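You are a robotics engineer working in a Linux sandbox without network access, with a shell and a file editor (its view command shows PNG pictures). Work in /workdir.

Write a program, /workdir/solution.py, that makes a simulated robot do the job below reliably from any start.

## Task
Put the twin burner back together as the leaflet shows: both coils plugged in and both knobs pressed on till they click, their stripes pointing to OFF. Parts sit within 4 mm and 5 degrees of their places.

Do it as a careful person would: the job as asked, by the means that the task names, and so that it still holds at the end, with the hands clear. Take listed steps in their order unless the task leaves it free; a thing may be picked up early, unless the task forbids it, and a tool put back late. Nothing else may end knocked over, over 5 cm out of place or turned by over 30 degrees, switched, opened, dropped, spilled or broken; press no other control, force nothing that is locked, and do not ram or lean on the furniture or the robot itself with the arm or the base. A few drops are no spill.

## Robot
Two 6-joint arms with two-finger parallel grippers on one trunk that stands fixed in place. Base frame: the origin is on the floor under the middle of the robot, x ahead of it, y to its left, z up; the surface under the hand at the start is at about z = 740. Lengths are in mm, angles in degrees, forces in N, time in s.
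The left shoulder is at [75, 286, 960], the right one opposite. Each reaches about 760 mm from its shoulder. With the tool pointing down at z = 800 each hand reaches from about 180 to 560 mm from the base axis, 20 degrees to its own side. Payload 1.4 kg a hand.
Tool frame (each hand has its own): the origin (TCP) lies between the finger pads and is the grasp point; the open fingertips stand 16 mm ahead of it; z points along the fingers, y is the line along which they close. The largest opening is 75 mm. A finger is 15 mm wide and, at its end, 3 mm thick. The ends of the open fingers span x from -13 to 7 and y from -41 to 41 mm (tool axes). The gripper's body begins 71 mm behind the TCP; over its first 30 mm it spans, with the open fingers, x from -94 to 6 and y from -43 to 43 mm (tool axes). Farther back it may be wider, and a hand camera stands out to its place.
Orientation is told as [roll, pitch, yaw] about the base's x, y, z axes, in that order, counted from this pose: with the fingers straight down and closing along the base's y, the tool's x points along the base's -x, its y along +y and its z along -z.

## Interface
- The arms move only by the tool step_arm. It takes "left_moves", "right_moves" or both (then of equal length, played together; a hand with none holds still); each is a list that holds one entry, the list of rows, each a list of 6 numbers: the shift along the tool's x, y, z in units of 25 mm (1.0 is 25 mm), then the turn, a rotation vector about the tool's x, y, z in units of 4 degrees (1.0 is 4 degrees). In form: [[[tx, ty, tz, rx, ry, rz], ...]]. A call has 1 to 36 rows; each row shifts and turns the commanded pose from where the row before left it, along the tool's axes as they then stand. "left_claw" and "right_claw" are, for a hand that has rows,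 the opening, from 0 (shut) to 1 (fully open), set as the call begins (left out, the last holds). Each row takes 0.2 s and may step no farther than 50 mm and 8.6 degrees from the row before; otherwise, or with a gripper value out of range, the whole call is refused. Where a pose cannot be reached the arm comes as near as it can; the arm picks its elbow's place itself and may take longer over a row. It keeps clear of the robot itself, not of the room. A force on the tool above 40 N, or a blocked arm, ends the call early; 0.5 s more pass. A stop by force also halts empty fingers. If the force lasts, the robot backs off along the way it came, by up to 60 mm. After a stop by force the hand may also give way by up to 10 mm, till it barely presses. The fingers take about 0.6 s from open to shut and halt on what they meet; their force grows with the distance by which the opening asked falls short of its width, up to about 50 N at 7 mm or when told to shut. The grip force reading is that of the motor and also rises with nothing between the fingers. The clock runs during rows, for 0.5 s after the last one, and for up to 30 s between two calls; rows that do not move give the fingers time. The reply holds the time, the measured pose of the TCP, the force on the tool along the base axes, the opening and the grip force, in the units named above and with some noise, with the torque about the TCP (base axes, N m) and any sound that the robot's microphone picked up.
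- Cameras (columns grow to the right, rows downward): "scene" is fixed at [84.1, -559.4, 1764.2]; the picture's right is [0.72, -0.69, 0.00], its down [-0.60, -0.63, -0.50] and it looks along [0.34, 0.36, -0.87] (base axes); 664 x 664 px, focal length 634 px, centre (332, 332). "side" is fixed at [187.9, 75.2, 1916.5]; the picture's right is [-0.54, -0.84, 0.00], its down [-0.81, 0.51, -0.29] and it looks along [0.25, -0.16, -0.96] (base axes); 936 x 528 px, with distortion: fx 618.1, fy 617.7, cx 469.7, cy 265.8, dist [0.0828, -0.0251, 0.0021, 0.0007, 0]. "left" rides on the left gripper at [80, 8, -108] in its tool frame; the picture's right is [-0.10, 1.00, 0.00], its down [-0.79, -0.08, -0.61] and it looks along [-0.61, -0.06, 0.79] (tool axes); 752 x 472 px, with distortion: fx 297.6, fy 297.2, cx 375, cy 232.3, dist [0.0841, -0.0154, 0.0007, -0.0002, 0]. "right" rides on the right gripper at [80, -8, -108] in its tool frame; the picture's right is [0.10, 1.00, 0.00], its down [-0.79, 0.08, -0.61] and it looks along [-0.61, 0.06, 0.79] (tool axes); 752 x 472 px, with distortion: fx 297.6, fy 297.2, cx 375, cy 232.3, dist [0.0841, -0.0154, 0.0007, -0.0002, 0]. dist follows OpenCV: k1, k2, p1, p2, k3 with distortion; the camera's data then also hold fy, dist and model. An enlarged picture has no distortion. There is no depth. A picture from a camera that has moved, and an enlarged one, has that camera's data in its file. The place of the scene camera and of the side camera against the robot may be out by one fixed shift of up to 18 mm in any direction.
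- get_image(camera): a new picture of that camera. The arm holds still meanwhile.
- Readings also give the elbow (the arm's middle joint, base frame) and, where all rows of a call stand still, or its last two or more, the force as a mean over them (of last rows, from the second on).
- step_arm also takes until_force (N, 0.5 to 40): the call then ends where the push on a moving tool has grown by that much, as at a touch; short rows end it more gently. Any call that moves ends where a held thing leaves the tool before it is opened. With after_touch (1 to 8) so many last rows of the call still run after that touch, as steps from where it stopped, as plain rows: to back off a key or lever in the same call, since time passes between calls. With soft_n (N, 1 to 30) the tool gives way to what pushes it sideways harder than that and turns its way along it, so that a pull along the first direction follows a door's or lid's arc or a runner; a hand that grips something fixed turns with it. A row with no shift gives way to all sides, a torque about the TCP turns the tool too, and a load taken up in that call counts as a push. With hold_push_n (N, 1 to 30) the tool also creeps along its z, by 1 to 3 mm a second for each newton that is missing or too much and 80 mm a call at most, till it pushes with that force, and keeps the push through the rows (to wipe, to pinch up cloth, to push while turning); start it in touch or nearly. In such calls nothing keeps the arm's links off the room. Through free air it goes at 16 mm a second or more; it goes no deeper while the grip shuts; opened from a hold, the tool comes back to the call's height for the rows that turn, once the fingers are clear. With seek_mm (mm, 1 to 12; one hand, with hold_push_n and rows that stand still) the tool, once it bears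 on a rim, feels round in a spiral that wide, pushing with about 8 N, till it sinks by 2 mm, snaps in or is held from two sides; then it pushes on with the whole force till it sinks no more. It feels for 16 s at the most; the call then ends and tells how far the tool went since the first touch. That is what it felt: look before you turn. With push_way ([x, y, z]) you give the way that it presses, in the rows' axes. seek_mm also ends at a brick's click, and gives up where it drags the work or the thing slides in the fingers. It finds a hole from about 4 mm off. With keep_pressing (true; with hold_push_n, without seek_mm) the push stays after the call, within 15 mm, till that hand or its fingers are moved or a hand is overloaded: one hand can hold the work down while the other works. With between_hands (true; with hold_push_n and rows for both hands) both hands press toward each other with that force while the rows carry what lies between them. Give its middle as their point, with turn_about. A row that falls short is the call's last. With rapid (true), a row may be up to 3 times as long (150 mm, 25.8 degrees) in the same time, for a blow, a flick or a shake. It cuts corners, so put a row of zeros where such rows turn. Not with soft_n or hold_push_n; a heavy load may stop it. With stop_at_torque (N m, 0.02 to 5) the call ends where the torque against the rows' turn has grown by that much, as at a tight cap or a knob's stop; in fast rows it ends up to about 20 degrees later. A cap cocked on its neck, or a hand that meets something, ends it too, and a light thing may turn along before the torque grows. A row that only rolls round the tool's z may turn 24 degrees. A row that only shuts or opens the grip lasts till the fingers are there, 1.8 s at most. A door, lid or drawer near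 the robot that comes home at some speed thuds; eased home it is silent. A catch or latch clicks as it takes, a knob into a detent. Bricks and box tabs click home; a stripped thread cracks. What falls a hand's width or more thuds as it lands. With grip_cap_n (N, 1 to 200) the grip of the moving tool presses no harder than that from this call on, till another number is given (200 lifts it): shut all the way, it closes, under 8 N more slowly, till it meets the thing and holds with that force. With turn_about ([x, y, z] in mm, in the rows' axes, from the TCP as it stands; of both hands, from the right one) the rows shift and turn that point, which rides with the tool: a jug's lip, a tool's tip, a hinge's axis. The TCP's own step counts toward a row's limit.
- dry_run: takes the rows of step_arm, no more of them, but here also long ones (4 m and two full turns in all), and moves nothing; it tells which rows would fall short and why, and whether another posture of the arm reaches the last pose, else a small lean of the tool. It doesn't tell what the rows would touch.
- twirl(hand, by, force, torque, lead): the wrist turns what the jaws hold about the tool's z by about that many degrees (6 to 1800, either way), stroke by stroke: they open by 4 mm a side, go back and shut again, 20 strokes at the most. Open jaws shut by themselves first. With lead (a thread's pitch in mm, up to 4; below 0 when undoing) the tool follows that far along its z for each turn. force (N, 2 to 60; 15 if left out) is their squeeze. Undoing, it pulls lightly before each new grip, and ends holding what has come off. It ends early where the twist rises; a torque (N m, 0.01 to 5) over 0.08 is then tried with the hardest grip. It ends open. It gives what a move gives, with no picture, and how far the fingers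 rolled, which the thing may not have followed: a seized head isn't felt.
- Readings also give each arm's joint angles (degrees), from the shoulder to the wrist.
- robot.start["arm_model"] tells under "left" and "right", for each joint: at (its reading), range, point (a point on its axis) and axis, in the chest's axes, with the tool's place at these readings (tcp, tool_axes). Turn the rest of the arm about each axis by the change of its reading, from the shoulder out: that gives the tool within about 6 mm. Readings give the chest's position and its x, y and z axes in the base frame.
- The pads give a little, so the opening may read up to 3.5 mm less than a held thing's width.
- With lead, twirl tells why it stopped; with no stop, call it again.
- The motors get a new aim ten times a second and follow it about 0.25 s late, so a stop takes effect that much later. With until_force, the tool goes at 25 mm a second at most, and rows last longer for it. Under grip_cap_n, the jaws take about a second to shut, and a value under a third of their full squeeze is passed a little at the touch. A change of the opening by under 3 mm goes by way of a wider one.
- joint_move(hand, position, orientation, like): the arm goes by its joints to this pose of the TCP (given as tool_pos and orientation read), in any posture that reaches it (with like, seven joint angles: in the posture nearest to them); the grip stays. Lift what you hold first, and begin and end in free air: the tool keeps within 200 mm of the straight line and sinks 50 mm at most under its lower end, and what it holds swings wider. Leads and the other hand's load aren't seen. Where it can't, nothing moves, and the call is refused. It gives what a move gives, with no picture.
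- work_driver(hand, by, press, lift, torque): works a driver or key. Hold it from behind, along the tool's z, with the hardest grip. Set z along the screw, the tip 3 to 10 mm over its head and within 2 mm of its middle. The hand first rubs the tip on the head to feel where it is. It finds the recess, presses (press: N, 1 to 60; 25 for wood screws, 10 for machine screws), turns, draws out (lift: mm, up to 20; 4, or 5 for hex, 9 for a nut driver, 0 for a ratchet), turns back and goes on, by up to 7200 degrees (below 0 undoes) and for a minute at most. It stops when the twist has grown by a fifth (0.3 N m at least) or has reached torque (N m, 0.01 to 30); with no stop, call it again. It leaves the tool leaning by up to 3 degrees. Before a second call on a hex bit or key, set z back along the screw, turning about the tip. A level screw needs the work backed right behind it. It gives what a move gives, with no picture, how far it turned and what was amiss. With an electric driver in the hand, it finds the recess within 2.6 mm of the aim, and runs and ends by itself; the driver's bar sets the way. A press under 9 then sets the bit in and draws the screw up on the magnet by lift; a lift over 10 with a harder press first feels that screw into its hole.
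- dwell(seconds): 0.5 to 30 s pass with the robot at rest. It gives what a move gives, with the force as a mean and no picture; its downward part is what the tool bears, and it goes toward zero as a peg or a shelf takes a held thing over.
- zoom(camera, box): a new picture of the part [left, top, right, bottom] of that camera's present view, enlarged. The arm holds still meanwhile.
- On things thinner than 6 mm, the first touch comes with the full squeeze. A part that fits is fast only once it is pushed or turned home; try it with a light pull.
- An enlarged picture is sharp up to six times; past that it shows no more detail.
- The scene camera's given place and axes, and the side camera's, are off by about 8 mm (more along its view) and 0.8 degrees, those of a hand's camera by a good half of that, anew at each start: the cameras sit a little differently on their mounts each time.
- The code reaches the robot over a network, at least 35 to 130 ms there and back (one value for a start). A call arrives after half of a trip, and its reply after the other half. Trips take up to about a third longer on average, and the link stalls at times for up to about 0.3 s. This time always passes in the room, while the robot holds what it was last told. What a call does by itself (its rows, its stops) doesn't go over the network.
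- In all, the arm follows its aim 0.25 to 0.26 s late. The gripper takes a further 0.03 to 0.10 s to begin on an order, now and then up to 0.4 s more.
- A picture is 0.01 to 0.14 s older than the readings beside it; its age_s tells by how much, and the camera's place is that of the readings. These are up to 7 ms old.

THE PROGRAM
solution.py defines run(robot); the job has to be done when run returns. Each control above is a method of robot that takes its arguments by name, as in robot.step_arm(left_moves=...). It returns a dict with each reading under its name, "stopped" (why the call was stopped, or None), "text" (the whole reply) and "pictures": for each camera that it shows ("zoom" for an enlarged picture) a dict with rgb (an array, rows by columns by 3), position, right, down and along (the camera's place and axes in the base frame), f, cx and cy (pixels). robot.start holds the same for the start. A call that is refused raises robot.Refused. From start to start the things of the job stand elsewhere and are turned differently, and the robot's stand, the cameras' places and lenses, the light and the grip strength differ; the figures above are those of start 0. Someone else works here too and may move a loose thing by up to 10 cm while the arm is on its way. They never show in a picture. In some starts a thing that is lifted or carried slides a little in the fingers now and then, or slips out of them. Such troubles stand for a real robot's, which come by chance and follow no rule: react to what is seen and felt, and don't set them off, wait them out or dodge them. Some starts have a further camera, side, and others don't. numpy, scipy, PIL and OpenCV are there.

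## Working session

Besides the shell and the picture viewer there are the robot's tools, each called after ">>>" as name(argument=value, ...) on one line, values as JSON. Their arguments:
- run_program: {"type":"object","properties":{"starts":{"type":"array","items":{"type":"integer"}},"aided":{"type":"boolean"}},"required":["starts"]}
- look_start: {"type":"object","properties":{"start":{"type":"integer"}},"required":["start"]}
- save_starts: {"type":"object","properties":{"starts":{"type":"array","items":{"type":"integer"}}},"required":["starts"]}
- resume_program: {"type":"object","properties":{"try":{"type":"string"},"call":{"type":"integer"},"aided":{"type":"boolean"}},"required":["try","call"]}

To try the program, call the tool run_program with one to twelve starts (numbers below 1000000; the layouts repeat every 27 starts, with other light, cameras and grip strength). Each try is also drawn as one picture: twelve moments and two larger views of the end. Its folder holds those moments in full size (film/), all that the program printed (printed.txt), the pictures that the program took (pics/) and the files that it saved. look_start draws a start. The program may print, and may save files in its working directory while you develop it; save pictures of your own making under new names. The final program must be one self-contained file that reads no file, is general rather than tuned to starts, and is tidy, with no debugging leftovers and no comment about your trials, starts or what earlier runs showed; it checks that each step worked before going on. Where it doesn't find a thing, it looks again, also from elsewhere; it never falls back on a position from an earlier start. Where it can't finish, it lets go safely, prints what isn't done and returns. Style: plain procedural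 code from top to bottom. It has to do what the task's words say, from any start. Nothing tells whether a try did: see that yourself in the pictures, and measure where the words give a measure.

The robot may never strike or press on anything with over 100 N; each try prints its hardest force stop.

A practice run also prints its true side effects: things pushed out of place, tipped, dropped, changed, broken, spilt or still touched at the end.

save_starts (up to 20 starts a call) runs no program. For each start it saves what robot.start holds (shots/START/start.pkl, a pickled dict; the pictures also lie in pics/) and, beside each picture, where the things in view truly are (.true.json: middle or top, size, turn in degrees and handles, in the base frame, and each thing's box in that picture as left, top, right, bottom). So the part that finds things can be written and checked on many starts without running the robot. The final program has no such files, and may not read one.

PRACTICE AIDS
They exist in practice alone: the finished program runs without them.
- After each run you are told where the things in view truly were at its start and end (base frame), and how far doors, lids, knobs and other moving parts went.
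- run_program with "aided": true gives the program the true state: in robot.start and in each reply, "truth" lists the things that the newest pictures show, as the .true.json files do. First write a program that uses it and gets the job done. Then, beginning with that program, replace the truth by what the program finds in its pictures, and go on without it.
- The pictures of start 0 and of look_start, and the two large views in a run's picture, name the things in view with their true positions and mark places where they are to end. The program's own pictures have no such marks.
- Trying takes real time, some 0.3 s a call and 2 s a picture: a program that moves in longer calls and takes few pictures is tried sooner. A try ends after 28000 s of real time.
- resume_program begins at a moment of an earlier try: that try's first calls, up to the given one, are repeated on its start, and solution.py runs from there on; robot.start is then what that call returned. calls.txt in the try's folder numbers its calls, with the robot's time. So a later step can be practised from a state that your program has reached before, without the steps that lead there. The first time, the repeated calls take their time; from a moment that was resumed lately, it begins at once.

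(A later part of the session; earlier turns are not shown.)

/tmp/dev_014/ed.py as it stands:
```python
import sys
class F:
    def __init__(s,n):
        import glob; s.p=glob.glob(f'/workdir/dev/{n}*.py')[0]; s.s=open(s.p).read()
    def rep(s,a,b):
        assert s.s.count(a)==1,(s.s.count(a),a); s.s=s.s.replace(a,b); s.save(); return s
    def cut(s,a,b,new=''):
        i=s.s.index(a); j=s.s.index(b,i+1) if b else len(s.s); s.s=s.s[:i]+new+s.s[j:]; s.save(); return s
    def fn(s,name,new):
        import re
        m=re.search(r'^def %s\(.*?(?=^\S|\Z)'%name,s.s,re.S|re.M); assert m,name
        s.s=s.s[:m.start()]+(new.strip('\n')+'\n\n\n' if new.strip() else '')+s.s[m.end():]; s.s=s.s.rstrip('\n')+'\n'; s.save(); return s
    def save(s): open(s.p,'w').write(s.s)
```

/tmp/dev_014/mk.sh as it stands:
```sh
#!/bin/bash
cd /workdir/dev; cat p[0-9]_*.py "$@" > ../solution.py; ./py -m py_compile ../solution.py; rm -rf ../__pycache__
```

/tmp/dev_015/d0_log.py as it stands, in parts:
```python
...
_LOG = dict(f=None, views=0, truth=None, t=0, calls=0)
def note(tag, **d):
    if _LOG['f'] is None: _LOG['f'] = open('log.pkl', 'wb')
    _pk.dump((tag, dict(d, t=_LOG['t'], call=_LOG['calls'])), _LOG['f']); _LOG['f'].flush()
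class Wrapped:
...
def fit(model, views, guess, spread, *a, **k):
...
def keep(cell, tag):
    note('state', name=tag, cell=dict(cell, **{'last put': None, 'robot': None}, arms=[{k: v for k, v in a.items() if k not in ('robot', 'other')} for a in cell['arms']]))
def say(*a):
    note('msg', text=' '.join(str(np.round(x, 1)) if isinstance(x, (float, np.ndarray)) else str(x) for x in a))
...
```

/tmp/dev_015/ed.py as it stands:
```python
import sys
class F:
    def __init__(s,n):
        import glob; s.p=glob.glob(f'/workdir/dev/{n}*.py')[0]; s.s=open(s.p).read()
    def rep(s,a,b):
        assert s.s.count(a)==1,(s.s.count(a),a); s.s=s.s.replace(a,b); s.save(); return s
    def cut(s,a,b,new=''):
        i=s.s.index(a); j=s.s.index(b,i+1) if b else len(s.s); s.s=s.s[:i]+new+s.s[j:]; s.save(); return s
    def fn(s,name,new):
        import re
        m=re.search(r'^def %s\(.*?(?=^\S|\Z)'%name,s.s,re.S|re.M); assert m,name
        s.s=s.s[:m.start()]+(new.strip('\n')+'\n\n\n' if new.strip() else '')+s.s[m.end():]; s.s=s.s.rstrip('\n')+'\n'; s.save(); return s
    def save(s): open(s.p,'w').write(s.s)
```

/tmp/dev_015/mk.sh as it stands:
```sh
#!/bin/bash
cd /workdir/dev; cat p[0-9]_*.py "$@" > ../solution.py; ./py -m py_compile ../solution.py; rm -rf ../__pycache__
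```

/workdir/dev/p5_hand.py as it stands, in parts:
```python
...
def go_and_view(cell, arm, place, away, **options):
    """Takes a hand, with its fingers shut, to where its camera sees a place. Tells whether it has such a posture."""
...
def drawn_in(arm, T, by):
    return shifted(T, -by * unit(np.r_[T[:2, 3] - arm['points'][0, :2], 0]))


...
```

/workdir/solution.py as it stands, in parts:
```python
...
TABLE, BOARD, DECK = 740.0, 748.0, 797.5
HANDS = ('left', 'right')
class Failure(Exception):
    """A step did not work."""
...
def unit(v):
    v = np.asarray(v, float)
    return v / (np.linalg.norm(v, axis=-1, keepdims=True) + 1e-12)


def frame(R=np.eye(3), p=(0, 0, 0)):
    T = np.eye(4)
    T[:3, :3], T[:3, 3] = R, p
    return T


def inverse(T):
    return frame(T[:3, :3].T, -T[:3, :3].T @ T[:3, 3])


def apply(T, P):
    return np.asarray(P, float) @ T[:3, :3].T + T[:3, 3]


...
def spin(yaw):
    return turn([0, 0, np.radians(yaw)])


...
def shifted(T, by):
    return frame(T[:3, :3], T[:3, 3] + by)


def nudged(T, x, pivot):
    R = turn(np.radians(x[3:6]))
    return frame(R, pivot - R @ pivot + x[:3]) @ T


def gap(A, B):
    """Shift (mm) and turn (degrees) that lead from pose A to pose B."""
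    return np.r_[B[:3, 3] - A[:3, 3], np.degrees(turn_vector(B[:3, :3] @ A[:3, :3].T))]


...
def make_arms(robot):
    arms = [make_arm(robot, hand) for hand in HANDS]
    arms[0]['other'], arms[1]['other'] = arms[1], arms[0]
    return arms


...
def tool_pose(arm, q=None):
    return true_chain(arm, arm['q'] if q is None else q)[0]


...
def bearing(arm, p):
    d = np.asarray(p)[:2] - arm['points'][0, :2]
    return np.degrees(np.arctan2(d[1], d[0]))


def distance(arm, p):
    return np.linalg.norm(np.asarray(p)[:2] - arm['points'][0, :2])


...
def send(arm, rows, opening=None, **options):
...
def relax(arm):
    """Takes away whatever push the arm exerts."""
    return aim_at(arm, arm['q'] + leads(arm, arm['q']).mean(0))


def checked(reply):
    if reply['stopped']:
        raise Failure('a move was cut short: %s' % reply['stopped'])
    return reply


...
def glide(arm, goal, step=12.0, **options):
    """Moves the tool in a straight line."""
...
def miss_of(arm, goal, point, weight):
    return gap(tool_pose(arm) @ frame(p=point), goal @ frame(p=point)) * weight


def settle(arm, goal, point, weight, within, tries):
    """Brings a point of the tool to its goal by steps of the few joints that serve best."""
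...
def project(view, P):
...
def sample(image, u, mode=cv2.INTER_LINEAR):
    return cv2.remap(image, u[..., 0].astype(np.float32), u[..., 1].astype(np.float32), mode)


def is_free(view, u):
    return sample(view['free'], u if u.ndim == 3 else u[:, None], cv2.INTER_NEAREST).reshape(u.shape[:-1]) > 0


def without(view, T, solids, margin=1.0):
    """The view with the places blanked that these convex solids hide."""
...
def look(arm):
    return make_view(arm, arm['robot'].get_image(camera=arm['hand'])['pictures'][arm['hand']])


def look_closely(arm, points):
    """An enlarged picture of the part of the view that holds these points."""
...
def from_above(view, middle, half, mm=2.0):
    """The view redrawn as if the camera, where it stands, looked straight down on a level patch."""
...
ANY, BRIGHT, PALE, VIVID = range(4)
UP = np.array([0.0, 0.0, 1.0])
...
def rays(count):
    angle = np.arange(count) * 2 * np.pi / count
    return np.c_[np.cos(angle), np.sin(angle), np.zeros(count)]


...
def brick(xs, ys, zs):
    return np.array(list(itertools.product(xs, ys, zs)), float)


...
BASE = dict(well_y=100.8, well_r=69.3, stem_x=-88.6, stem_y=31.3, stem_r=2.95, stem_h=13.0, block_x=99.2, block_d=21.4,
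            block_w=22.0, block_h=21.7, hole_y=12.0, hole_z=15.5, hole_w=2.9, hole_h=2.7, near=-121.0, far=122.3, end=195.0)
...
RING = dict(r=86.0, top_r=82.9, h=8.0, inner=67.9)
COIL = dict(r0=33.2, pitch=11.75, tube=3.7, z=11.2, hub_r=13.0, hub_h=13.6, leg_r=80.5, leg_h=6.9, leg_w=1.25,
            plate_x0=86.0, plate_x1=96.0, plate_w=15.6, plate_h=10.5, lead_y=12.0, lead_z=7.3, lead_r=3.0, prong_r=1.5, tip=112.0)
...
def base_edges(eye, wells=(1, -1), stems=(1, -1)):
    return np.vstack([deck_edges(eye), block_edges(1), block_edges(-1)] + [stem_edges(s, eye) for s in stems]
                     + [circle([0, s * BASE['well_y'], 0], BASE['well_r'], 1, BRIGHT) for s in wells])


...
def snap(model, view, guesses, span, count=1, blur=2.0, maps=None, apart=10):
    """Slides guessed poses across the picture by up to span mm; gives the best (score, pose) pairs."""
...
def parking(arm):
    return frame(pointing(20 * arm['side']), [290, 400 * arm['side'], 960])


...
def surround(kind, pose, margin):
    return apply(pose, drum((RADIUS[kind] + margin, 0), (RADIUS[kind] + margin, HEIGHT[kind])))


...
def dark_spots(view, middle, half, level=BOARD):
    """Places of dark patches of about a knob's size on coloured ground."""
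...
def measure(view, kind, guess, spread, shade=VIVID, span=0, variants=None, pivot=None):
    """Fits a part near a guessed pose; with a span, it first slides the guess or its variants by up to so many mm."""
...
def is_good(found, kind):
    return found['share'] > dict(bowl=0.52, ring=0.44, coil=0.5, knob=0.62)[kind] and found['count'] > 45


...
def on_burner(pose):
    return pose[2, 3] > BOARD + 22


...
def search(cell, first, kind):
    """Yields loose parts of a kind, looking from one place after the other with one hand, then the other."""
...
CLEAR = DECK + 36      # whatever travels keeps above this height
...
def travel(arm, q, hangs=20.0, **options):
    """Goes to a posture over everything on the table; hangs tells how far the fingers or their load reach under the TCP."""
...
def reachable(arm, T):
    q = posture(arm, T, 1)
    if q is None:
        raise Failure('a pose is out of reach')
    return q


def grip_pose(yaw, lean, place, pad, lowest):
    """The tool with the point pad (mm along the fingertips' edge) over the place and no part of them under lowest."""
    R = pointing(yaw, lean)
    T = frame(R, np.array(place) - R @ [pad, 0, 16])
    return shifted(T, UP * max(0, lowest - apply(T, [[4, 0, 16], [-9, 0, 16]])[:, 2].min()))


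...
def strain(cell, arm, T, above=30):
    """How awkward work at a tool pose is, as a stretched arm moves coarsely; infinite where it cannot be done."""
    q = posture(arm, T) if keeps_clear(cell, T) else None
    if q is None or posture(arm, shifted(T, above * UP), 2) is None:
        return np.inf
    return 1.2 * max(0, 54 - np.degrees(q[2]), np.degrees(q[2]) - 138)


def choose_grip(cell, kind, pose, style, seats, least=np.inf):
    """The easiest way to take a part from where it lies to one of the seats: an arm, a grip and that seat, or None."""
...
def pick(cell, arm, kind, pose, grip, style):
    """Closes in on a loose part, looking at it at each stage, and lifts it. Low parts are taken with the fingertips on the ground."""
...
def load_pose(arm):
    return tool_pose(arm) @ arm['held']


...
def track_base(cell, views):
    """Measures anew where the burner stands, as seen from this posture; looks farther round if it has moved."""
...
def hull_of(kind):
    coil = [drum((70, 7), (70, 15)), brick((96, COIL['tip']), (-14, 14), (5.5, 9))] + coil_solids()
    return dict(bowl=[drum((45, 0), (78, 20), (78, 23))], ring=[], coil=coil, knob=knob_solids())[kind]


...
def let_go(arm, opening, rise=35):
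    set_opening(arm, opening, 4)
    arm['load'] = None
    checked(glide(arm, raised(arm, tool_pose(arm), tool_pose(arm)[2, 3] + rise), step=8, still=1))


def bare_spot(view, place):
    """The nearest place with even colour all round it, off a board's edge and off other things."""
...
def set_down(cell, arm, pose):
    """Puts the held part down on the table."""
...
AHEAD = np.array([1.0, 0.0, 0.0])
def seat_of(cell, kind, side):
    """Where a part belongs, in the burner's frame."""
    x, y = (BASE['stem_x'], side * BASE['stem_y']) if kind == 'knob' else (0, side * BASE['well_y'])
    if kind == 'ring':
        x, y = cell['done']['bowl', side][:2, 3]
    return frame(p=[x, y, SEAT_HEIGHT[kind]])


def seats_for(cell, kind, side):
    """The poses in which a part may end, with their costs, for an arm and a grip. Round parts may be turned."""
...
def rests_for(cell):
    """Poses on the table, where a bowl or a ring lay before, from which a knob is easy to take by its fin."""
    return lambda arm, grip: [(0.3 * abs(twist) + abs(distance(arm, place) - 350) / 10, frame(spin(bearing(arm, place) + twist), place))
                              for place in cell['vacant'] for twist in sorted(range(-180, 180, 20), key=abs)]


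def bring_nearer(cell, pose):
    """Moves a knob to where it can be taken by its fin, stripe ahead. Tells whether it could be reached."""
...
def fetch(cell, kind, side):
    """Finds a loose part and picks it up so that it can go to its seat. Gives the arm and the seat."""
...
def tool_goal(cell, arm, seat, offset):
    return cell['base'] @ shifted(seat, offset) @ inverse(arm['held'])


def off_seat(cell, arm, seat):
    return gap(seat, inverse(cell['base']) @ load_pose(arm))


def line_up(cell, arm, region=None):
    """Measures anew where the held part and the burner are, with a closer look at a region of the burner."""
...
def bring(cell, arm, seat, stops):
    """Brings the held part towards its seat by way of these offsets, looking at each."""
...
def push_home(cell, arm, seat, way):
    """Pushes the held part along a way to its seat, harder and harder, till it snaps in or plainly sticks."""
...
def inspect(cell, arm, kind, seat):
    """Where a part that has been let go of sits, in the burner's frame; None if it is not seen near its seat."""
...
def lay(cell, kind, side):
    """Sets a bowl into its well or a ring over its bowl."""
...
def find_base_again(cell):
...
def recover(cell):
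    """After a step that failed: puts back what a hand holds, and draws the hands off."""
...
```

```bash
cd /workdir/dev; cat > /tmp/edit2.py <<'E'
import sys; sys.path.insert(0,'/workdir/dev')
from ed import F
F('p5').fn('bare_spot','''def bare_spot(view, place, radius):
    """The spot near a place with the most even colour round it, so off a board's edge; None if something lies there."""
    disc = np.vstack([r * rays(r // 2 + 6) for r in range(radius, 0, -10)])

    def unevenness(spot):
        u = project(view, spot + disc)
        rgb = sample(view['rgb'], u[:, None])[is_free(view, u), 0] + 5
        return np.ptp(rgb / rgb.sum(1, keepdims=True), axis=0).max() + np.linalg.norm(spot - place) / 1500 if len(rgb) > 0.8 * len(u) else np.inf

    spot = min((place + [x, y, 0] for x, y in itertools.product(range(-45, 46, 15), repeat=2)), key=unevenness)
    crowded = any(np.linalg.norm(spot - dark) < radius + 20 for dark in dark_spots(view, place[:2], (200, 200)))
    return None if crowded or unevenness(spot) == np.inf else spot
''')
p=F('p6')
p.fn('rests_for','''def rests_for(places):
    """Poses on the table from which a coil or a knob is easy to take, with their costs."""
    return lambda arm, grip: [(0.3 * abs(twist) + abs(distance(arm, place) - 350) / 10, frame(spin(bearing(arm, place) + twist), place))
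                              for place in places for twist in sorted(range(-180, 180, 20), key=abs)]
''')
p.fn('bring_nearer','''def bring_nearer(cell, kind, pose):
    """Moves a part that cannot go straight to its seat to where a bowl or a ring lay. Tells whether it could be reached."""
    places = [(a + b) / 2 for a, b in itertools.combinations_with_replacement(cell['vacant'], 2) if abs(a[1] - b[1]) < 250]
    nearest = min(cell['arms'], key=lambda arm: distance(arm, pose[:3, 3]))
    for style, short, most in SECOND_GRIPS.get(kind, ()):
        while choice := choose_grip(cell, kind, drawn_in(nearest, pose, short), style, rests_for(places), most):
            arm, grip, rest = choice
            places = [place for place in places if np.any(place != rest[:3, 3])]
            spot = bare_spot(look(arm), rest[:3, 3], dict(coil=85, knob=40)[kind]) if go_and_view(cell, arm, rest[:3, 3], 300) else None
            say('spot', style, short, rest[:3, 3], spot)
            if spot is not None and strain(cell, arm, frame(rest[:3, :3], spot) @ grip) < np.inf:
                pick(cell, arm, kind, pose, grip, style)
                set_down(cell, arm, frame(rest[:3, :3], spot))
                return True
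    return False
''')
p.rep("AHEAD = np.array([1.0, 0.0, 0.0])\n","""AHEAD = np.array([1.0, 0.0, 0.0])
# Grips for bringing a part nearer: the style, by how much the fingertips may fall short, and the highest cost.
SECOND_GRIPS = dict(coil=[('coil', 0, np.inf)],
                    knob=[('skirt', 0, 95), ('skirt', 6, 125), ('skirt', 12, np.inf), ('pinch', 0, np.inf), ('pinch', 8, np.inf)])
""")
p.fn('fetch','''def fetch(cell, kind, side):
    """Finds a loose part and picks it up so that it can go to its seat. Gives the arm and the seat."""
    for _ in range(3):
        for pose in search(cell, cell['arms'][side < 0], kind):
            choice = choose_grip(cell, kind, pose, kind, seats_for(cell, kind, side), dict(coil=52, knob=40).get(kind, np.inf))
            if choice is not None:
                arm, grip, seat = choice
                pick(cell, arm, kind, pose, grip, kind)
                return arm, inverse(cell['base']) @ seat
            if bring_nearer(cell, kind, pose):
                break
        else:
            break
    raise Failure('no %s was found within reach' % kind)
''')
p.rep("if len(to_go) > 4 and to_go[-5] - to_go[-1] < 1.2 and to_go[-1] > 7:","if to_go[-1] < -4 or (len(to_go) > 4 and to_go[-5] - to_go[-1] < 1.2 and to_go[-1] > 7):")
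p.fn('fasten','''def align(cell, arm, seat, offset, within, free):
    """Lines the prongs of a coil or the bore of a knob up at an offset from the seat. Tells whether they came near it."""
    if arm['load'] == 'coil':
        point, weight, region = [COIL['tip'], 0, COIL['lead_z']], (0.3, 1, 0.9, 0.4, 0.8, 0.5), brick((70, 125), (-35, 35), (-9, 16))
    else:
        point, weight, region = [0, 0, 0], (1, 1, 0.25, 0.5, 0.5, 0.5), brick((-25, 25), (-45, 45), (0, 70))
    checked(glide(arm, tool_goal(cell, arm, seat, offset), step=3, free=free))
    for _ in range(3):
        settle(arm, tool_goal(cell, arm, seat, offset), apply(arm['held'], point), weight, within, 5, free)
        line_up(cell, arm, apply(seat, region))
        miss = np.linalg.norm(miss_of(arm, tool_goal(cell, arm, seat, offset), apply(arm['held'], point), weight))
        say('off', off_seat(cell, arm, seat), 'miss', miss)
        if miss < 2 * within or (miss > 7 and not free):
            break
    return miss < 7


def fasten(cell, arm, seat, way, stops):
    """Lines the held part up at each stop and pushes it home; tries again a little aside if it sticks."""
    arm['snapped'] = False
    for across, up in ((0, 0), (0, 0), (1.2, 0.6), (-1.2, 0.6), (0, -1.0)):
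        aside = np.array([0, across, up] if way[0] else [up, across, 0])
        if all(align(cell, arm, seat, aside + offset, within, offset is not stops[-1][0]) for offset, within in stops):
            push_home(cell, arm, seat, way)
            if not arm['snapped']:
                glide(arm, tool_goal(cell, arm, seat, -18 * way), step=3, free=False)
                relax(arm)
            if arm['snapped'] or np.linalg.norm(off_seat(cell, arm, seat)[:3]) < 3:
                return
    raise Failure('the %s did not snap in' % arm['load'])
''')
p.fn('inspect','''def inspect(cell, arm, kind, side):
    """Looks down on a part that has been let go of. Gives its pose in the burner's frame, or None if it is not near its seat."""
    seat = seat_of(cell, kind, side)
    if not go_and_view(cell, arm, (cell['base'] @ seat)[:3, 3], 220 if kind == 'knob' else 300, off=17):
        raise Failure('the %s cannot be seen' % kind)
    track_base(cell, [without(look(arm), cell['base'] @ seat, hull_of(kind), 1)])
    view = look_closely(arm, surround(kind, cell['base'] @ seat, 20))
    found = measure(view, kind, cell['base'] @ seat, [3, 3, 1.5, 1.5, 1.5, 0.01 if kind in ('bowl', 'ring') else 4], ANY, 30)
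    say('inspect', kind, side, round(found['share'], 2), gap(seat, inverse(cell['base']) @ found['pose']))
    note('inspect', kind=kind, side=side, base=cell['base'], seat=seat, id=view['id'], pose=found['pose'])
    return inverse(cell['base']) @ found['pose'] if is_good(found, kind) else None
''')
p.fn('sits_well','''def is_within(seat, pose, mm, degrees):
    off = np.full(6, np.inf) if pose is None else gap(seat, pose)
    return np.linalg.norm(off[:2]) < mm and abs(off[2]) < 6 and np.linalg.norm(off[3:]) < degrees


def draw_ring_in(cell, arm, seat, pose):
    """Draws a ring that rides on its bowl's rim into its seat, with the shut fingers from the inside."""
    off = (seat - pose)[:3, 3] * [1, 1, 0]
    way = unit(off)
    end = np.r_[seat[:2, 3] + way[:2] * (RING['inner'] - 3.5), 4.5]
    tools = [grip_pose(np.degrees(np.arctan2(way[1], way[0])) + hand, lean, end, -2.5, end[2]) for lean in (0, 8, -8, 16) for hand in (90, -90)]
    tool = min(tools, key=lambda T: strain(cell, arm, cell['base'] @ T))
    start = shifted(tool, -off - 8 * way)
    travel(arm, reachable(arm, cell['base'] @ shifted(start, 25 * UP)), opening=0)
    track_base(cell, [look(arm)])
    for goal in (start, tool):
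        checked(glide(arm, cell['base'] @ goal, step=3))
        settle(arm, cell['base'] @ goal, TIPS, (0.6, 0.6, 1, 0.1, 0.1, 0.1), 1.0, 3)
        say('draw', gap(cell['base'] @ goal, tool_pose(arm)), way)
    checked(glide(arm, cell['base'] @ shifted(tool, 20 * UP - 15 * way), step=5, still=0))


def put_on(cell, kind, side):
    """Fetches a bowl or a ring and lets it go just above its seat. Gives the arm that did it."""
    arm, seat = fetch(cell, kind, side)
    if not on_burner(arm['origin']):
        cell['vacant'].append(np.r_[arm['origin'][:2, 3], BOARD])
    bring(cell, arm, seat, [UP * dict(bowl=50, ring=32)[kind], UP * dict(bowl=22, ring=12)[kind]])
    opening = arm['width'] + 12
    tips = apply(seat @ inverse(arm['held']), brick((4, -9), (opening / 2 + 3, -opening / 2 - 3), (16,)))
    if kind == 'ring':
        drop = max(5.0, 4.0 - tips[:, 2].min())
        checked(glide(arm, tool_goal(cell, arm, seat, drop * UP), step=3))
        line_up(cell, arm)
        settle(arm, tool_goal(cell, arm, seat, drop * UP + TEST(side)), arm['held'][:3, 3], (1, 1, 0.5, 0.7, 0.7, 0.1), 1.0, 5)
    else:
        drop = max(1.0, 2.0 - tips[:, 2].min())
        settle(arm, tool_goal(cell, arm, seat, (drop + 7) * UP), arm['held'][:3, 3], (1, 1, 0.3, 1, 1, 0.1), 1.0, 3)
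        checked(glide(arm, tool_goal(cell, arm, seat, drop * UP), step=3, free=False))
    say('lay', kind, off_seat(cell, arm, seat), 'drop', drop)
    let_go(arm, opening)
    return arm
''')
p.fn('lay','''def lay(cell, kind, side):
    """Sets a bowl into its well or a ring over its bowl, and sees that it sits there."""
    arm, cell['fumbled'] = cell['fumbled'] or put_on(cell, kind, side), None
    pose, seat = inspect(cell, arm, kind, side), seat_of(cell, kind, side)
    for _ in range(4):
        if kind == 'ring' and is_within(seat, pose, 35, 12) and not is_within(seat, pose, 1.7, 4):
            draw_ring_in(cell, arm, seat, pose)
            pose, seat = inspect(cell, arm, kind, side), seat_of(cell, kind, side)
    if not is_within(seat, pose, dict(bowl=3.5, ring=2.6)[kind], 4):
        cell['last seen'].insert(0, (arm, (cell['base'] @ (seat if pose is None else pose))[:3, 3]))
        raise Failure('the %s does not sit right' % kind)
    cell['done'][kind, side] = pose
''')
p.fn('plug','''def fix(cell, kind, side):
    """Slides a coil's prongs into its block, with its legs on the ring, or presses a knob onto its stem, stripe to OFF."""
    arm, seat = fetch(cell, kind, side)
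    if kind == 'coil':
        bring(cell, arm, seat, [[-20, 0, 32], [-20, 0, 14]])
        fasten(cell, arm, seat, AHEAD, [([-19, 0, 7], 1.6), ([-17, 0, 2.5], 1.0), ([-15.5, 0, 0.3], 0.7)])
    else:
        bring(cell, arm, seat, [60 * UP])
        fasten(cell, arm, seat, -UP, [(47 * UP, 1.5), (16 * UP, 0.7)])
    cell['done'][kind, side] = seat
    let_go(arm, arm['width'] + 16)
    pose = inspect(cell, arm, kind, side)
    if not arm['snapped'] and not is_within(seat, pose, 3.5, 5):
        del cell['done'][kind, side]
        cell['last seen'] = [(arm, (cell['base'] @ (seat if pose is None else pose))[:3, 3])]
        raise Failure('the %s does not sit right' % kind)
''')
p.fn('press_on','')
p.fn('find_base_again','''def find_base_again(cell):
    wells = [side for side in (1, -1) if ('bowl', side) not in cell['done']]
    model, base = (lambda eye: base_edges(eye, wells)), cell['base']
    guesses = [nudged(base, [0, 0, 0, 0, 0, yaw], base[:3, 3]) for yaw in range(-30, 31, 3)]
    for arm in cell['arms']:
        if go_and_view(cell, arm, base[:3, 3], 330):
            view = look(arm)
            starts = snap(model, from_above(view, base[:3, 3], (260, 330)), guesses, 120, 4)
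            found = max((fit(model, [view], T, (15, 15, 2, 0.5, 0.5, 4), (12, 8, 5, 3, 2)) for _, T in starts), key=lambda found: found['share'])
            if found['share'] > 0.6:
                cell['base'], cell['base lost'] = found['pose'], False
                return
''')
p.fn('recover','''def recover(cell):
    """After a step that failed: puts back what a hand holds, notes where a lost part may lie, and draws the hands off."""
    for arm in cell['arms']:
        send(arm, [[0.0] * 6] * 2)
        if arm['load'] and arm['width'] > 4:
            set_down(cell, arm, arm['origin'])
        elif arm['load']:
            place = load_pose(arm)[:3, 3]
            over = np.all(np.abs(apply(inverse(cell['base']), place)[:2]) < [BASE['far'], BASE['end']])
            cell['last seen'] = [(arm, np.r_[place[:2], DECK if over else BOARD]), (arm, arm['origin'][:3, 3])]
            cell['fumbled'], arm['load'] = arm if over and arm['load'] in ('bowl', 'ring') else None, None
        elif tool_pose(arm)[2, 3] < CLEAR:
            let_go(arm, arm['width'] + 14)
    if cell['base lost']:
        find_base_again(cell)
''')
p.fn('achieve','''def withdraw(cell):
    for arm in cell['arms']:
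        travel(arm, reachable(arm, parking(arm)))


def achieve(cell, step, *what):
    """Tries a step up to seven times. Gives what went wrong last, or None once it has worked."""
    trouble = None
    for _ in range(7):
        try:
            if trouble:
                recover(cell)
            if what not in cell['done']:
                step(cell, *what)
            cell['last seen'] = []
            return None
        except (Failure, cell['robot'].Refused) as failure:
            trouble = str(failure)
            say('FAIL', *what, trouble)
    return trouble


def run(robot):
    cell = {'robot': robot, 'arms': make_arms(robot), 'base': None, 'base lost': False, 'done': {},
            'clutter': [], 'vacant': [], 'last seen': [], 'fumbled': None}
    parts = list(itertools.product(('bowl', 'ring', 'coil', 'knob'), (1, -1)))
    trouble = achieve(cell, calibrate)
    for kind, side in parts:
        trouble = trouble or achieve(cell, lay if kind in ('bowl', 'ring') else fix, kind, side)
    if trouble:
        achieve(cell, recover)
        missing = ['%s %s' % (HANDS[side < 0], kind) for kind, side in parts if (kind, side) not in cell['done']]
        print('Not done: %s (%s).' % (', '.join(missing), trouble))
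    else:
        print('The burner is together.')
    achieve(cell, withdraw)
''')
E
./py /tmp/edit2.py
cat > /tmp/edit3.py <<'E'
import sys; sys.path.insert(0,'/workdir/dev')
from ed import F
d=F('d0')
d.rep("cell=dict(cell, **{'last put': None, 'robot': None},","cell=dict(cell, **{'last seen': [], 'fumbled': None, 'robot': None},")
d.rep("def say(*a):\n","def say(*a):\n    if a[0] == 'FAIL': print(*a[1:-1], a[-1][:90], _LOG['calls'])\n")
d.s+='''_run, _achieve = run, achieve
def achieve(cell, step, *what):
    r = _achieve(cell, step, *what)
    if r is None and step not in (withdraw, recover): keep(cell, ''.join(map(str, what)) or 'cal')
    return r
def run(robot):
    _run(Wrapped(robot))
TEST = lambda side: np.zeros(3)
'''
d.save()
E
./py /tmp/edit3.py
cat > x2.py <<'E'
def TEST(side):
    rng = np.random.default_rng(int(abs(_LOG['t']) * 100) + side + 1); a = rng.uniform(0, 6.28)
    return np.array([np.cos(a), np.sin(a), 0]) * rng.uniform(3, 9)
E
cat > x0.py <<'E'
def go(cell):
    for kind, side in itertools.product(('bowl', 'ring', 'coil', 'knob'), (1, -1)):
        if (kind, side) not in cell['done'] and achieve(cell, lay if kind in ('bowl', 'ring') else fix, kind, side):
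            print('NOT DONE', kind, side); return
    achieve(cell, withdraw); print('DONE')
E
./py --version; ./mk.sh d0_log.py x2.py; ./py - <<'E'
import ast,builtins
src=open('/workdir/solution.py').read(); t=ast.parse(src)
defined=set(dir(builtins))
for n in ast.walk(t):
    if isinstance(n,(ast.FunctionDef,ast.ClassDef)): defined.add(n.name)
    if isinstance(n,ast.Name) and isinstance(n.ctx,ast.Store): defined.add(n.id)
    if isinstance(n,ast.arg): defined.add(n.arg)
    if isinstance(n,ast.alias): defined.add((n.asname or n.name))
    if isinstance(n,ast.ExceptHandler) and n.name: defined.add(n.name)
print({n.id for n in ast.walk(t) if isinstance(n,ast.Name) and n.id not in defined})
E
```

```text
Python 3.13.15
set()
```

>>> run_program(starts=[0,1,9,5,19,16], aided=true)

```text
start 0: the program ran to its end; ended at 791 s after 559 calls; force stops 0; side effects: none; picture: runs/016_start0/film.png
truly, at the start (base frame, mm): twin burner base middle [357.0, -40.0, 775.0], turned -90.0 degrees; drip bowl middle [255.0, 327.0, 759.0], turned 157.0 degrees; trim ring middle [550.0, 320.0, 752.0], turned -114.0 degrees; drip bowl middle [266.0, -470.0, 759.0], turned -107.0 degrees; trim ring middle [577.0, -479.0, 750.0], turned 78.0 degrees; heating coil middle [596.0, 87.0, 755.0], turned -90.0 degrees; heat knob middle [556.0, -43.0, 759.0], turned -2.0 degrees; heating coil middle [596.0, -167.0, 755.0], turned -90.0 degrees; heat knob middle [645.0, -40.0, 759.0], turned -55.0 degrees; green cutting board middle [420.0, -405.0, 744.0], turned -89.0 degrees; red cutting board middle [420.0, 313.0, 744.0], turned -90.0 degrees; grater crank middle [506.0, -645.0, 752.0], turned 162.0 degrees; yellow cutting board middle [600.0, -40.0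, 744.0], turned -90.0 degrees
truly, at the end (base frame, mm): twin burner base middle [357.0, -40.0, 775.0], turned -90.0 degrees; drip bowl middle [355.0, 60.0, 789.0], turned 128.0 degrees; trim ring middle [358.0, 60.0, 804.0], turned 1.0 degrees; drip bowl middle [356.0, -141.0, 789.0], turned -46.0 degrees; trim ring middle [361.0, -140.0, 804.0], turned 180.0 degrees; heating coil middle [372.0, 60.0, 815.0], turned -90.0 degrees; heat knob middle [268.0, -9.0, 810.0], turned -89.0 degrees; heating coil middle [372.0, -140.0, 815.0], turned -90.0 degrees; heat knob middle [268.0, -71.0, 810.0], turned -89.0 degrees; green cutting board middle [423.0, -405.0, 744.0], turned -89.0 degrees; red cutting board middle [420.0, 312.0, 744.0], turned -90.0 degrees; grater crank middle [506.0, -645.0, 752.0], turned 162.0 degrees; grater housing middle [620.0, -660.0, 816.0], turned -90.0 degrees
ring 1 the ring does not sit right 115
ring 1 the ring does not sit right 145
ring 1 the ring does not sit right 177
ring 1 the ring does not sit right 209
The burner is together.

start 1: the program ran to its end; ended at 339 s after 227 calls; force stops 0; side effects: none; picture: runs/016_start1/film.png
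truly, at the start (base frame, mm): twin burner base middle [364.0, -96.0, 775.0], turned -92.0 degrees; drip bowl middle [337.0, 263.0, 759.0], turned -13.0 degrees; trim ring middle [567.0, 333.0, 752.0], turned 78.0 degrees; drip bowl middle [319.0, -479.0, 759.0], turned 59.0 degrees; trim ring middle [650.0, -504.0, 751.0], turned 8.0 degrees; heating coil middle [646.0, 37.0, 755.0], turned -90.0 degrees; heat knob middle [490.0, -432.0, 759.0], turned -58.0 degrees; heating coil middle [646.0, -217.0, 755.0], turned -90.0 degrees; heat knob middle [728.0, -72.0, 759.0], turned 110.0 degrees; green cutting board middle [478.0, -454.0, 744.0], turned -95.0 degrees; red cutting board middle [470.0, 273.0, 744.0], turned -88.0 degrees; yellow cutting board middle [650.0, -90.0, 744.0], turned -90.0 degrees
truly, at the end (base frame, mm): twin burner base middle [364.0, -96.0, 775.0], turned -92.0 degrees; drip bowl middle [367.0, 4.0, 789.0], turned -16.0 degrees; trim ring middle [368.0, 5.0, 802.0], turned 108.0 degrees; drip bowl middle [360.0, -197.0, 789.0], turned 101.0 degrees; trim ring middle [650.0, -504.0, 751.0], turned 8.0 degrees; heating coil middle [646.0, 37.0, 755.0], turned -90.0 degrees; heat knob middle [490.0, -432.0, 759.0], turned -58.0 degrees; heating coil middle [646.0, -217.0, 755.0], turned -90.0 degrees; heat knob middle [728.0, -72.0, 759.0], turned 110.0 degrees; green cutting board middle [478.0, -454.0, 744.0], turned -95.0 degrees; red cutting board middle [470.0, 273.0, 744.0], turned -88.0 degrees; grater crank middle [556.0, -695.0, 752.0], turned 162.0 degrees
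ring 1 the ring does not sit right 113
ring 1 the ring does not sit right 146
ring 1 the fingers missed the ring 161
ring 1 the ring is not where it was seen 176
ring 1 the fingers missed the ring 192
ring 1 the fingers missed the ring 206
ring 1 the ring is not where it was seen 221
Not done: left ring, right ring, left coil, right coil, left knob, right knob (the ring is not where it was seen).

start 9: the program ran to its end; ended at 814 s after 586 calls; force stops 0; side effects: none; picture: runs/016_start9/film.png
truly, at the start (base frame, mm): twin burner base middle [357.0, 10.0, 775.0], turned -90.0 degrees; drip bowl middle [300.0, 347.0, 759.0], turned -66.0 degrees; trim ring middle [543.0, 369.0, 752.0], turned -56.0 degrees; drip bowl middle [302.0, -396.0, 759.0], turned 68.0 degrees; trim ring middle [519.0, -429.0, 752.0], turned -175.0 degrees; heating coil middle [596.0, 137.0, 755.0], turned -90.0 degrees; heat knob middle [603.0, 22.0, 759.0], turned -153.0 degrees; heating coil middle [596.0, -117.0, 755.0], turned -90.0 degrees; heat knob middle [688.0, 7.0, 759.0], turned -93.0 degrees; red cutting board middle [427.0, 356.0, 744.0], turned -91.0 degrees; green cutting board middle [412.0, -351.0, 744.0], turned -97.0 degrees; yellow cutting board middle [600.0, 10.0, 744.0], turned -90.0 degrees
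truly, at the end (base frame, mm): twin burner base middle [357.0, 10.0, 775.0], turned -90.0 degrees; drip bowl middle [356.0, 111.0, 789.0], turned -99.0 degrees; trim ring middle [359.0, 109.0, 804.0], turned -49.0 degrees; drip bowl middle [357.0, -91.0, 790.0], turned 108.0 degrees; trim ring middle [360.0, -88.0, 804.0], turned 116.0 degrees; heating coil middle [371.0, 110.0, 815.0], turned -90.0 degrees; heat knob middle [268.0, 41.0, 810.0], turned -90.0 degrees; heating coil middle [372.0, -89.0, 815.0], turned -91.0 degrees; heat knob middle [268.0, -21.0, 810.0], turned -91.0 degrees; green cutting board middle [412.0, -351.0, 744.0], turned -97.0 degrees; red cutting board middle [427.0, 356.0, 744.0], turned -90.0 degrees; grater crank middle [506.0, -595.0, 752.0], turned 162.0 degrees; grater housing middle [620.0, -610.0, 816.0], turned -90.0 degrees
ring -1 the ring does not sit right 166
ring -1 the ring does not sit right 198
ring -1 the ring does not sit right 227
ring -1 the ring does not sit right 254
The burner is together.

start 5: the program ran to its end; ended at 643 s after 456 calls; force stops 0; side effects: none; picture: runs/016_start5/film.png
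truly, at the start (base frame, mm): twin burner base middle [357.0, 60.0, 775.0], turned -90.0 degrees; drip bowl middle [282.0, 432.0, 759.0], turned 51.0 degrees; trim ring middle [602.0, 383.0, 752.0], turned -180.0 degrees; drip bowl middle [293.0, -271.0, 759.0], turned -122.0 degrees; trim ring middle [556.0, -360.0, 751.0], turned 142.0 degrees; heating coil middle [596.0, 187.0, 755.0], turned -90.0 degrees; heat knob middle [560.0, 69.0, 759.0], turned 66.0 degrees; heating coil middle [596.0, -67.0, 755.0], turned -90.0 degrees; heat knob middle [667.0, 74.0, 759.0], turned 13.0 degrees; red cutting board middle [423.0, 387.0, 744.0], turned -90.0 degrees; green cutting board middle [428.0, -275.0, 744.0], turned -92.0 degrees; yellow cutting board middle [600.0, 60.0, 744.0], turned -90.0 degrees
truly, at the end (base frame, mm): twin burner base middle [357.0, 60.0, 775.0], turned -90.0 degrees; drip bowl middle [355.0, 159.0, 789.0], turned 1.0 degrees; trim ring middle [358.0, 159.0, 804.0], turned 120.0 degrees; drip bowl middle [357.0, -40.0, 789.0], turned -118.0 degrees; trim ring middle [358.0, -40.0, 802.0], turned -28.0 degrees; heating coil middle [596.0, 187.0, 755.0], turned -90.0 degrees; heat knob middle [560.0, 69.0, 759.0], turned 66.0 degrees; heating coil middle [596.0, -67.0, 755.0], turned -90.0 degrees; heat knob middle [667.0, 74.0, 759.0], turned 13.0 degrees; red cutting board middle [422.0, 387.0, 744.0], turned -90.0 degrees; green cutting board middle [428.0, -275.0, 744.0], turned -92.0 degrees; grater crank middle [506.0, -545.0, 752.0], turned 162.0 degrees; grater housing middle [620.0, -560.0, 816.0], turned -90.0 degrees
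ring 1 the ring does not sit right 117
ring 1 the ring does not sit right 147
ring -1 the ring does not sit right 266
ring -1 the ring does not sit right 297
ring -1 the burner is not where it was seen 315
ring -1 the ring does not sit right 358
ring -1 the ring does not sit right 388
ring -1 the ring does not sit right 422
ring -1 the ring does not sit right 452
Not done: right ring, left coil, right coil, left knob, right knob (the ring does not sit right).

start 19: the program ran to its end; ended at 530 s after 390 calls; force stops 0; side effects: none; picture: runs/016_start19/film.png
truly, at the start (base frame, mm): twin burner base middle [357.0, -40.0, 775.0], turned -90.0 degrees; drip bowl middle [366.0, 384.0, 759.0], turned 178.0 degrees; trim ring middle [569.0, 315.0, 752.0], turned 83.0 degrees; drip bowl middle [318.0, -425.0, 759.0], turned 162.0 degrees; trim ring middle [566.0, -399.0, 752.0], turned -23.0 degrees; heating coil middle [596.0, 87.0, 755.0], turned -90.0 degrees; heat knob middle [586.0, -62.0, 759.0], turned 69.0 degrees; heating coil middle [596.0, -167.0, 755.0], turned -90.0 degrees; heat knob middle [409.0, 196.0, 759.0], turned -18.0 degrees; red cutting board middle [430.0, 285.0, 744.0], turned -90.0 degrees; green cutting board middle [435.0, -374.0, 744.0], turned -88.0 degrees; yellow cutting board middle [600.0, -40.0, 744.0], turned -90.0 degrees
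truly, at the end (base frame, mm): twin burner base middle [357.0, -40.0, 775.0], turned -90.0 degrees; drip bowl middle [356.0, 61.0, 789.0], turned 147.0 degrees; trim ring middle [355.0, 62.0, 802.0], turned 51.0 degrees; drip bowl middle [357.0, -140.0, 789.0], turned -157.0 degrees; trim ring middle [357.0, -140.0, 802.0], turned -105.0 degrees; heating coil middle [596.0, 87.0, 755.0], turned -90.0 degrees; heat knob middle [586.0, -62.0, 759.0], turned 69.0 degrees; heating coil middle [596.0, -167.0, 755.0], turned -90.0 degrees; heat knob middle [409.0, 196.0, 759.0], turned -18.0 degrees; green cutting board middle [435.0, -374.0, 744.0], turned -88.0 degrees; red cutting board middle [430.0, 285.0, 744.0], turned -90.0 degrees; grater crank middle [506.0, -645.0, 752.0], turned 162.0 degrees; grater housing middle [620.0, -660.0, 816.0], turned -90.0 degrees
ring 1 the ring does not sit right 113
ring 1 the fingers missed the ring 126
ring 1 the fingers missed the ring 140
ring 1 the fingers missed the ring 158
ring 1 the fingers missed the ring 174
ring -1 the ring does not sit right 240
ring -1 the ring does not sit right 272
ring -1 the ring does not sit right 301
ring -1 the fingers missed the ring 313
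ring -1 the ring does not sit right 343
ring -1 the ring does not sit right 373
ring -1 the ring is not where it was seen 384
Not done: right ring, left coil, right coil, left knob, right knob (the ring is not where it was seen).

start 16: the program ran to its end; ended at 462 s after 334 calls; force stops 0; side effects: burner coil1 is still touched; picture: runs/016_start16/film.png
truly, at the start (base frame, mm): twin burner base middle [357.0, 60.0, 775.0], turned -90.0 degrees; drip bowl middle [312.0, 356.0, 759.0], turned 1.0 degrees; trim ring middle [583.0, 431.0, 752.0], turned 103.0 degrees; drip bowl middle [266.0, -275.0, 759.0], turned 81.0 degrees; trim ring middle [516.0, -374.0, 752.0], turned -161.0 degrees; heating coil middle [596.0, 187.0, 755.0], turned -90.0 degrees; heat knob middle [668.0, 46.0, 759.0], turned 151.0 degrees; heating coil middle [596.0, -67.0, 755.0], turned -90.0 degrees; heat knob middle [404.0, -202.0, 759.0], turned -179.0 degrees; green cutting board middle [402.0, -293.0, 744.0], turned -89.0 degrees; red cutting board middle [430.0, 385.0, 744.0], turned -90.0 degrees; yellow cutting board middle [600.0, 60.0, 744.0], turned -90.0 degrees
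truly, at the end (base frame, mm): twin burner base middle [357.0, 60.0, 775.0], turned -90.0 degrees; drip bowl middle [356.0, 159.0, 789.0], turned -28.0 degrees; trim ring middle [356.0, 160.0, 802.0], turned 12.0 degrees; drip bowl middle [355.0, -40.0, 789.0], turned 80.0 degrees; trim ring middle [356.0, -39.0, 802.0], turned -146.0 degrees; heating coil middle [588.0, 158.0, 755.0], turned -91.0 degrees; heat knob middle [668.0, 46.0, 759.0], turned 151.0 degrees; heating coil middle [327.0, -413.0, 945.0], turned -120.0 degrees; heat knob middle [404.0, -202.0, 759.0], turned -179.0 degrees; red cutting board middle [430.0, 385.0, 744.0], turned -90.0 degrees; green cutting board middle [402.0, -293.0, 744.0], turned -89.0 degrees; grater crank middle [506.0, -545.0, 752.0], turned 162.0 degrees; grater housing middle [620.0, -560.0, 816.0], turned -90.0 degrees
coil 1 the coil is not where it was seen 171
coil 1 the coil did not snap in 307
coil 1 a pose is out of reach 309
coil 1 a pose is out of reach 311
coil 1 a pose is out of reach 313
coil 1 a pose is out of reach 315
coil 1 a pose is out of reach 317
a pose is out of reach 319
a pose is out of reach 321
a pose is out of reach 323
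a pose is out of reach 325
a pose is out of reach 327
a pose is out of reach 329
a pose is out of reach 331
Not done: left coil, right coil, left knob, right knob (a pose is out of reach).
```

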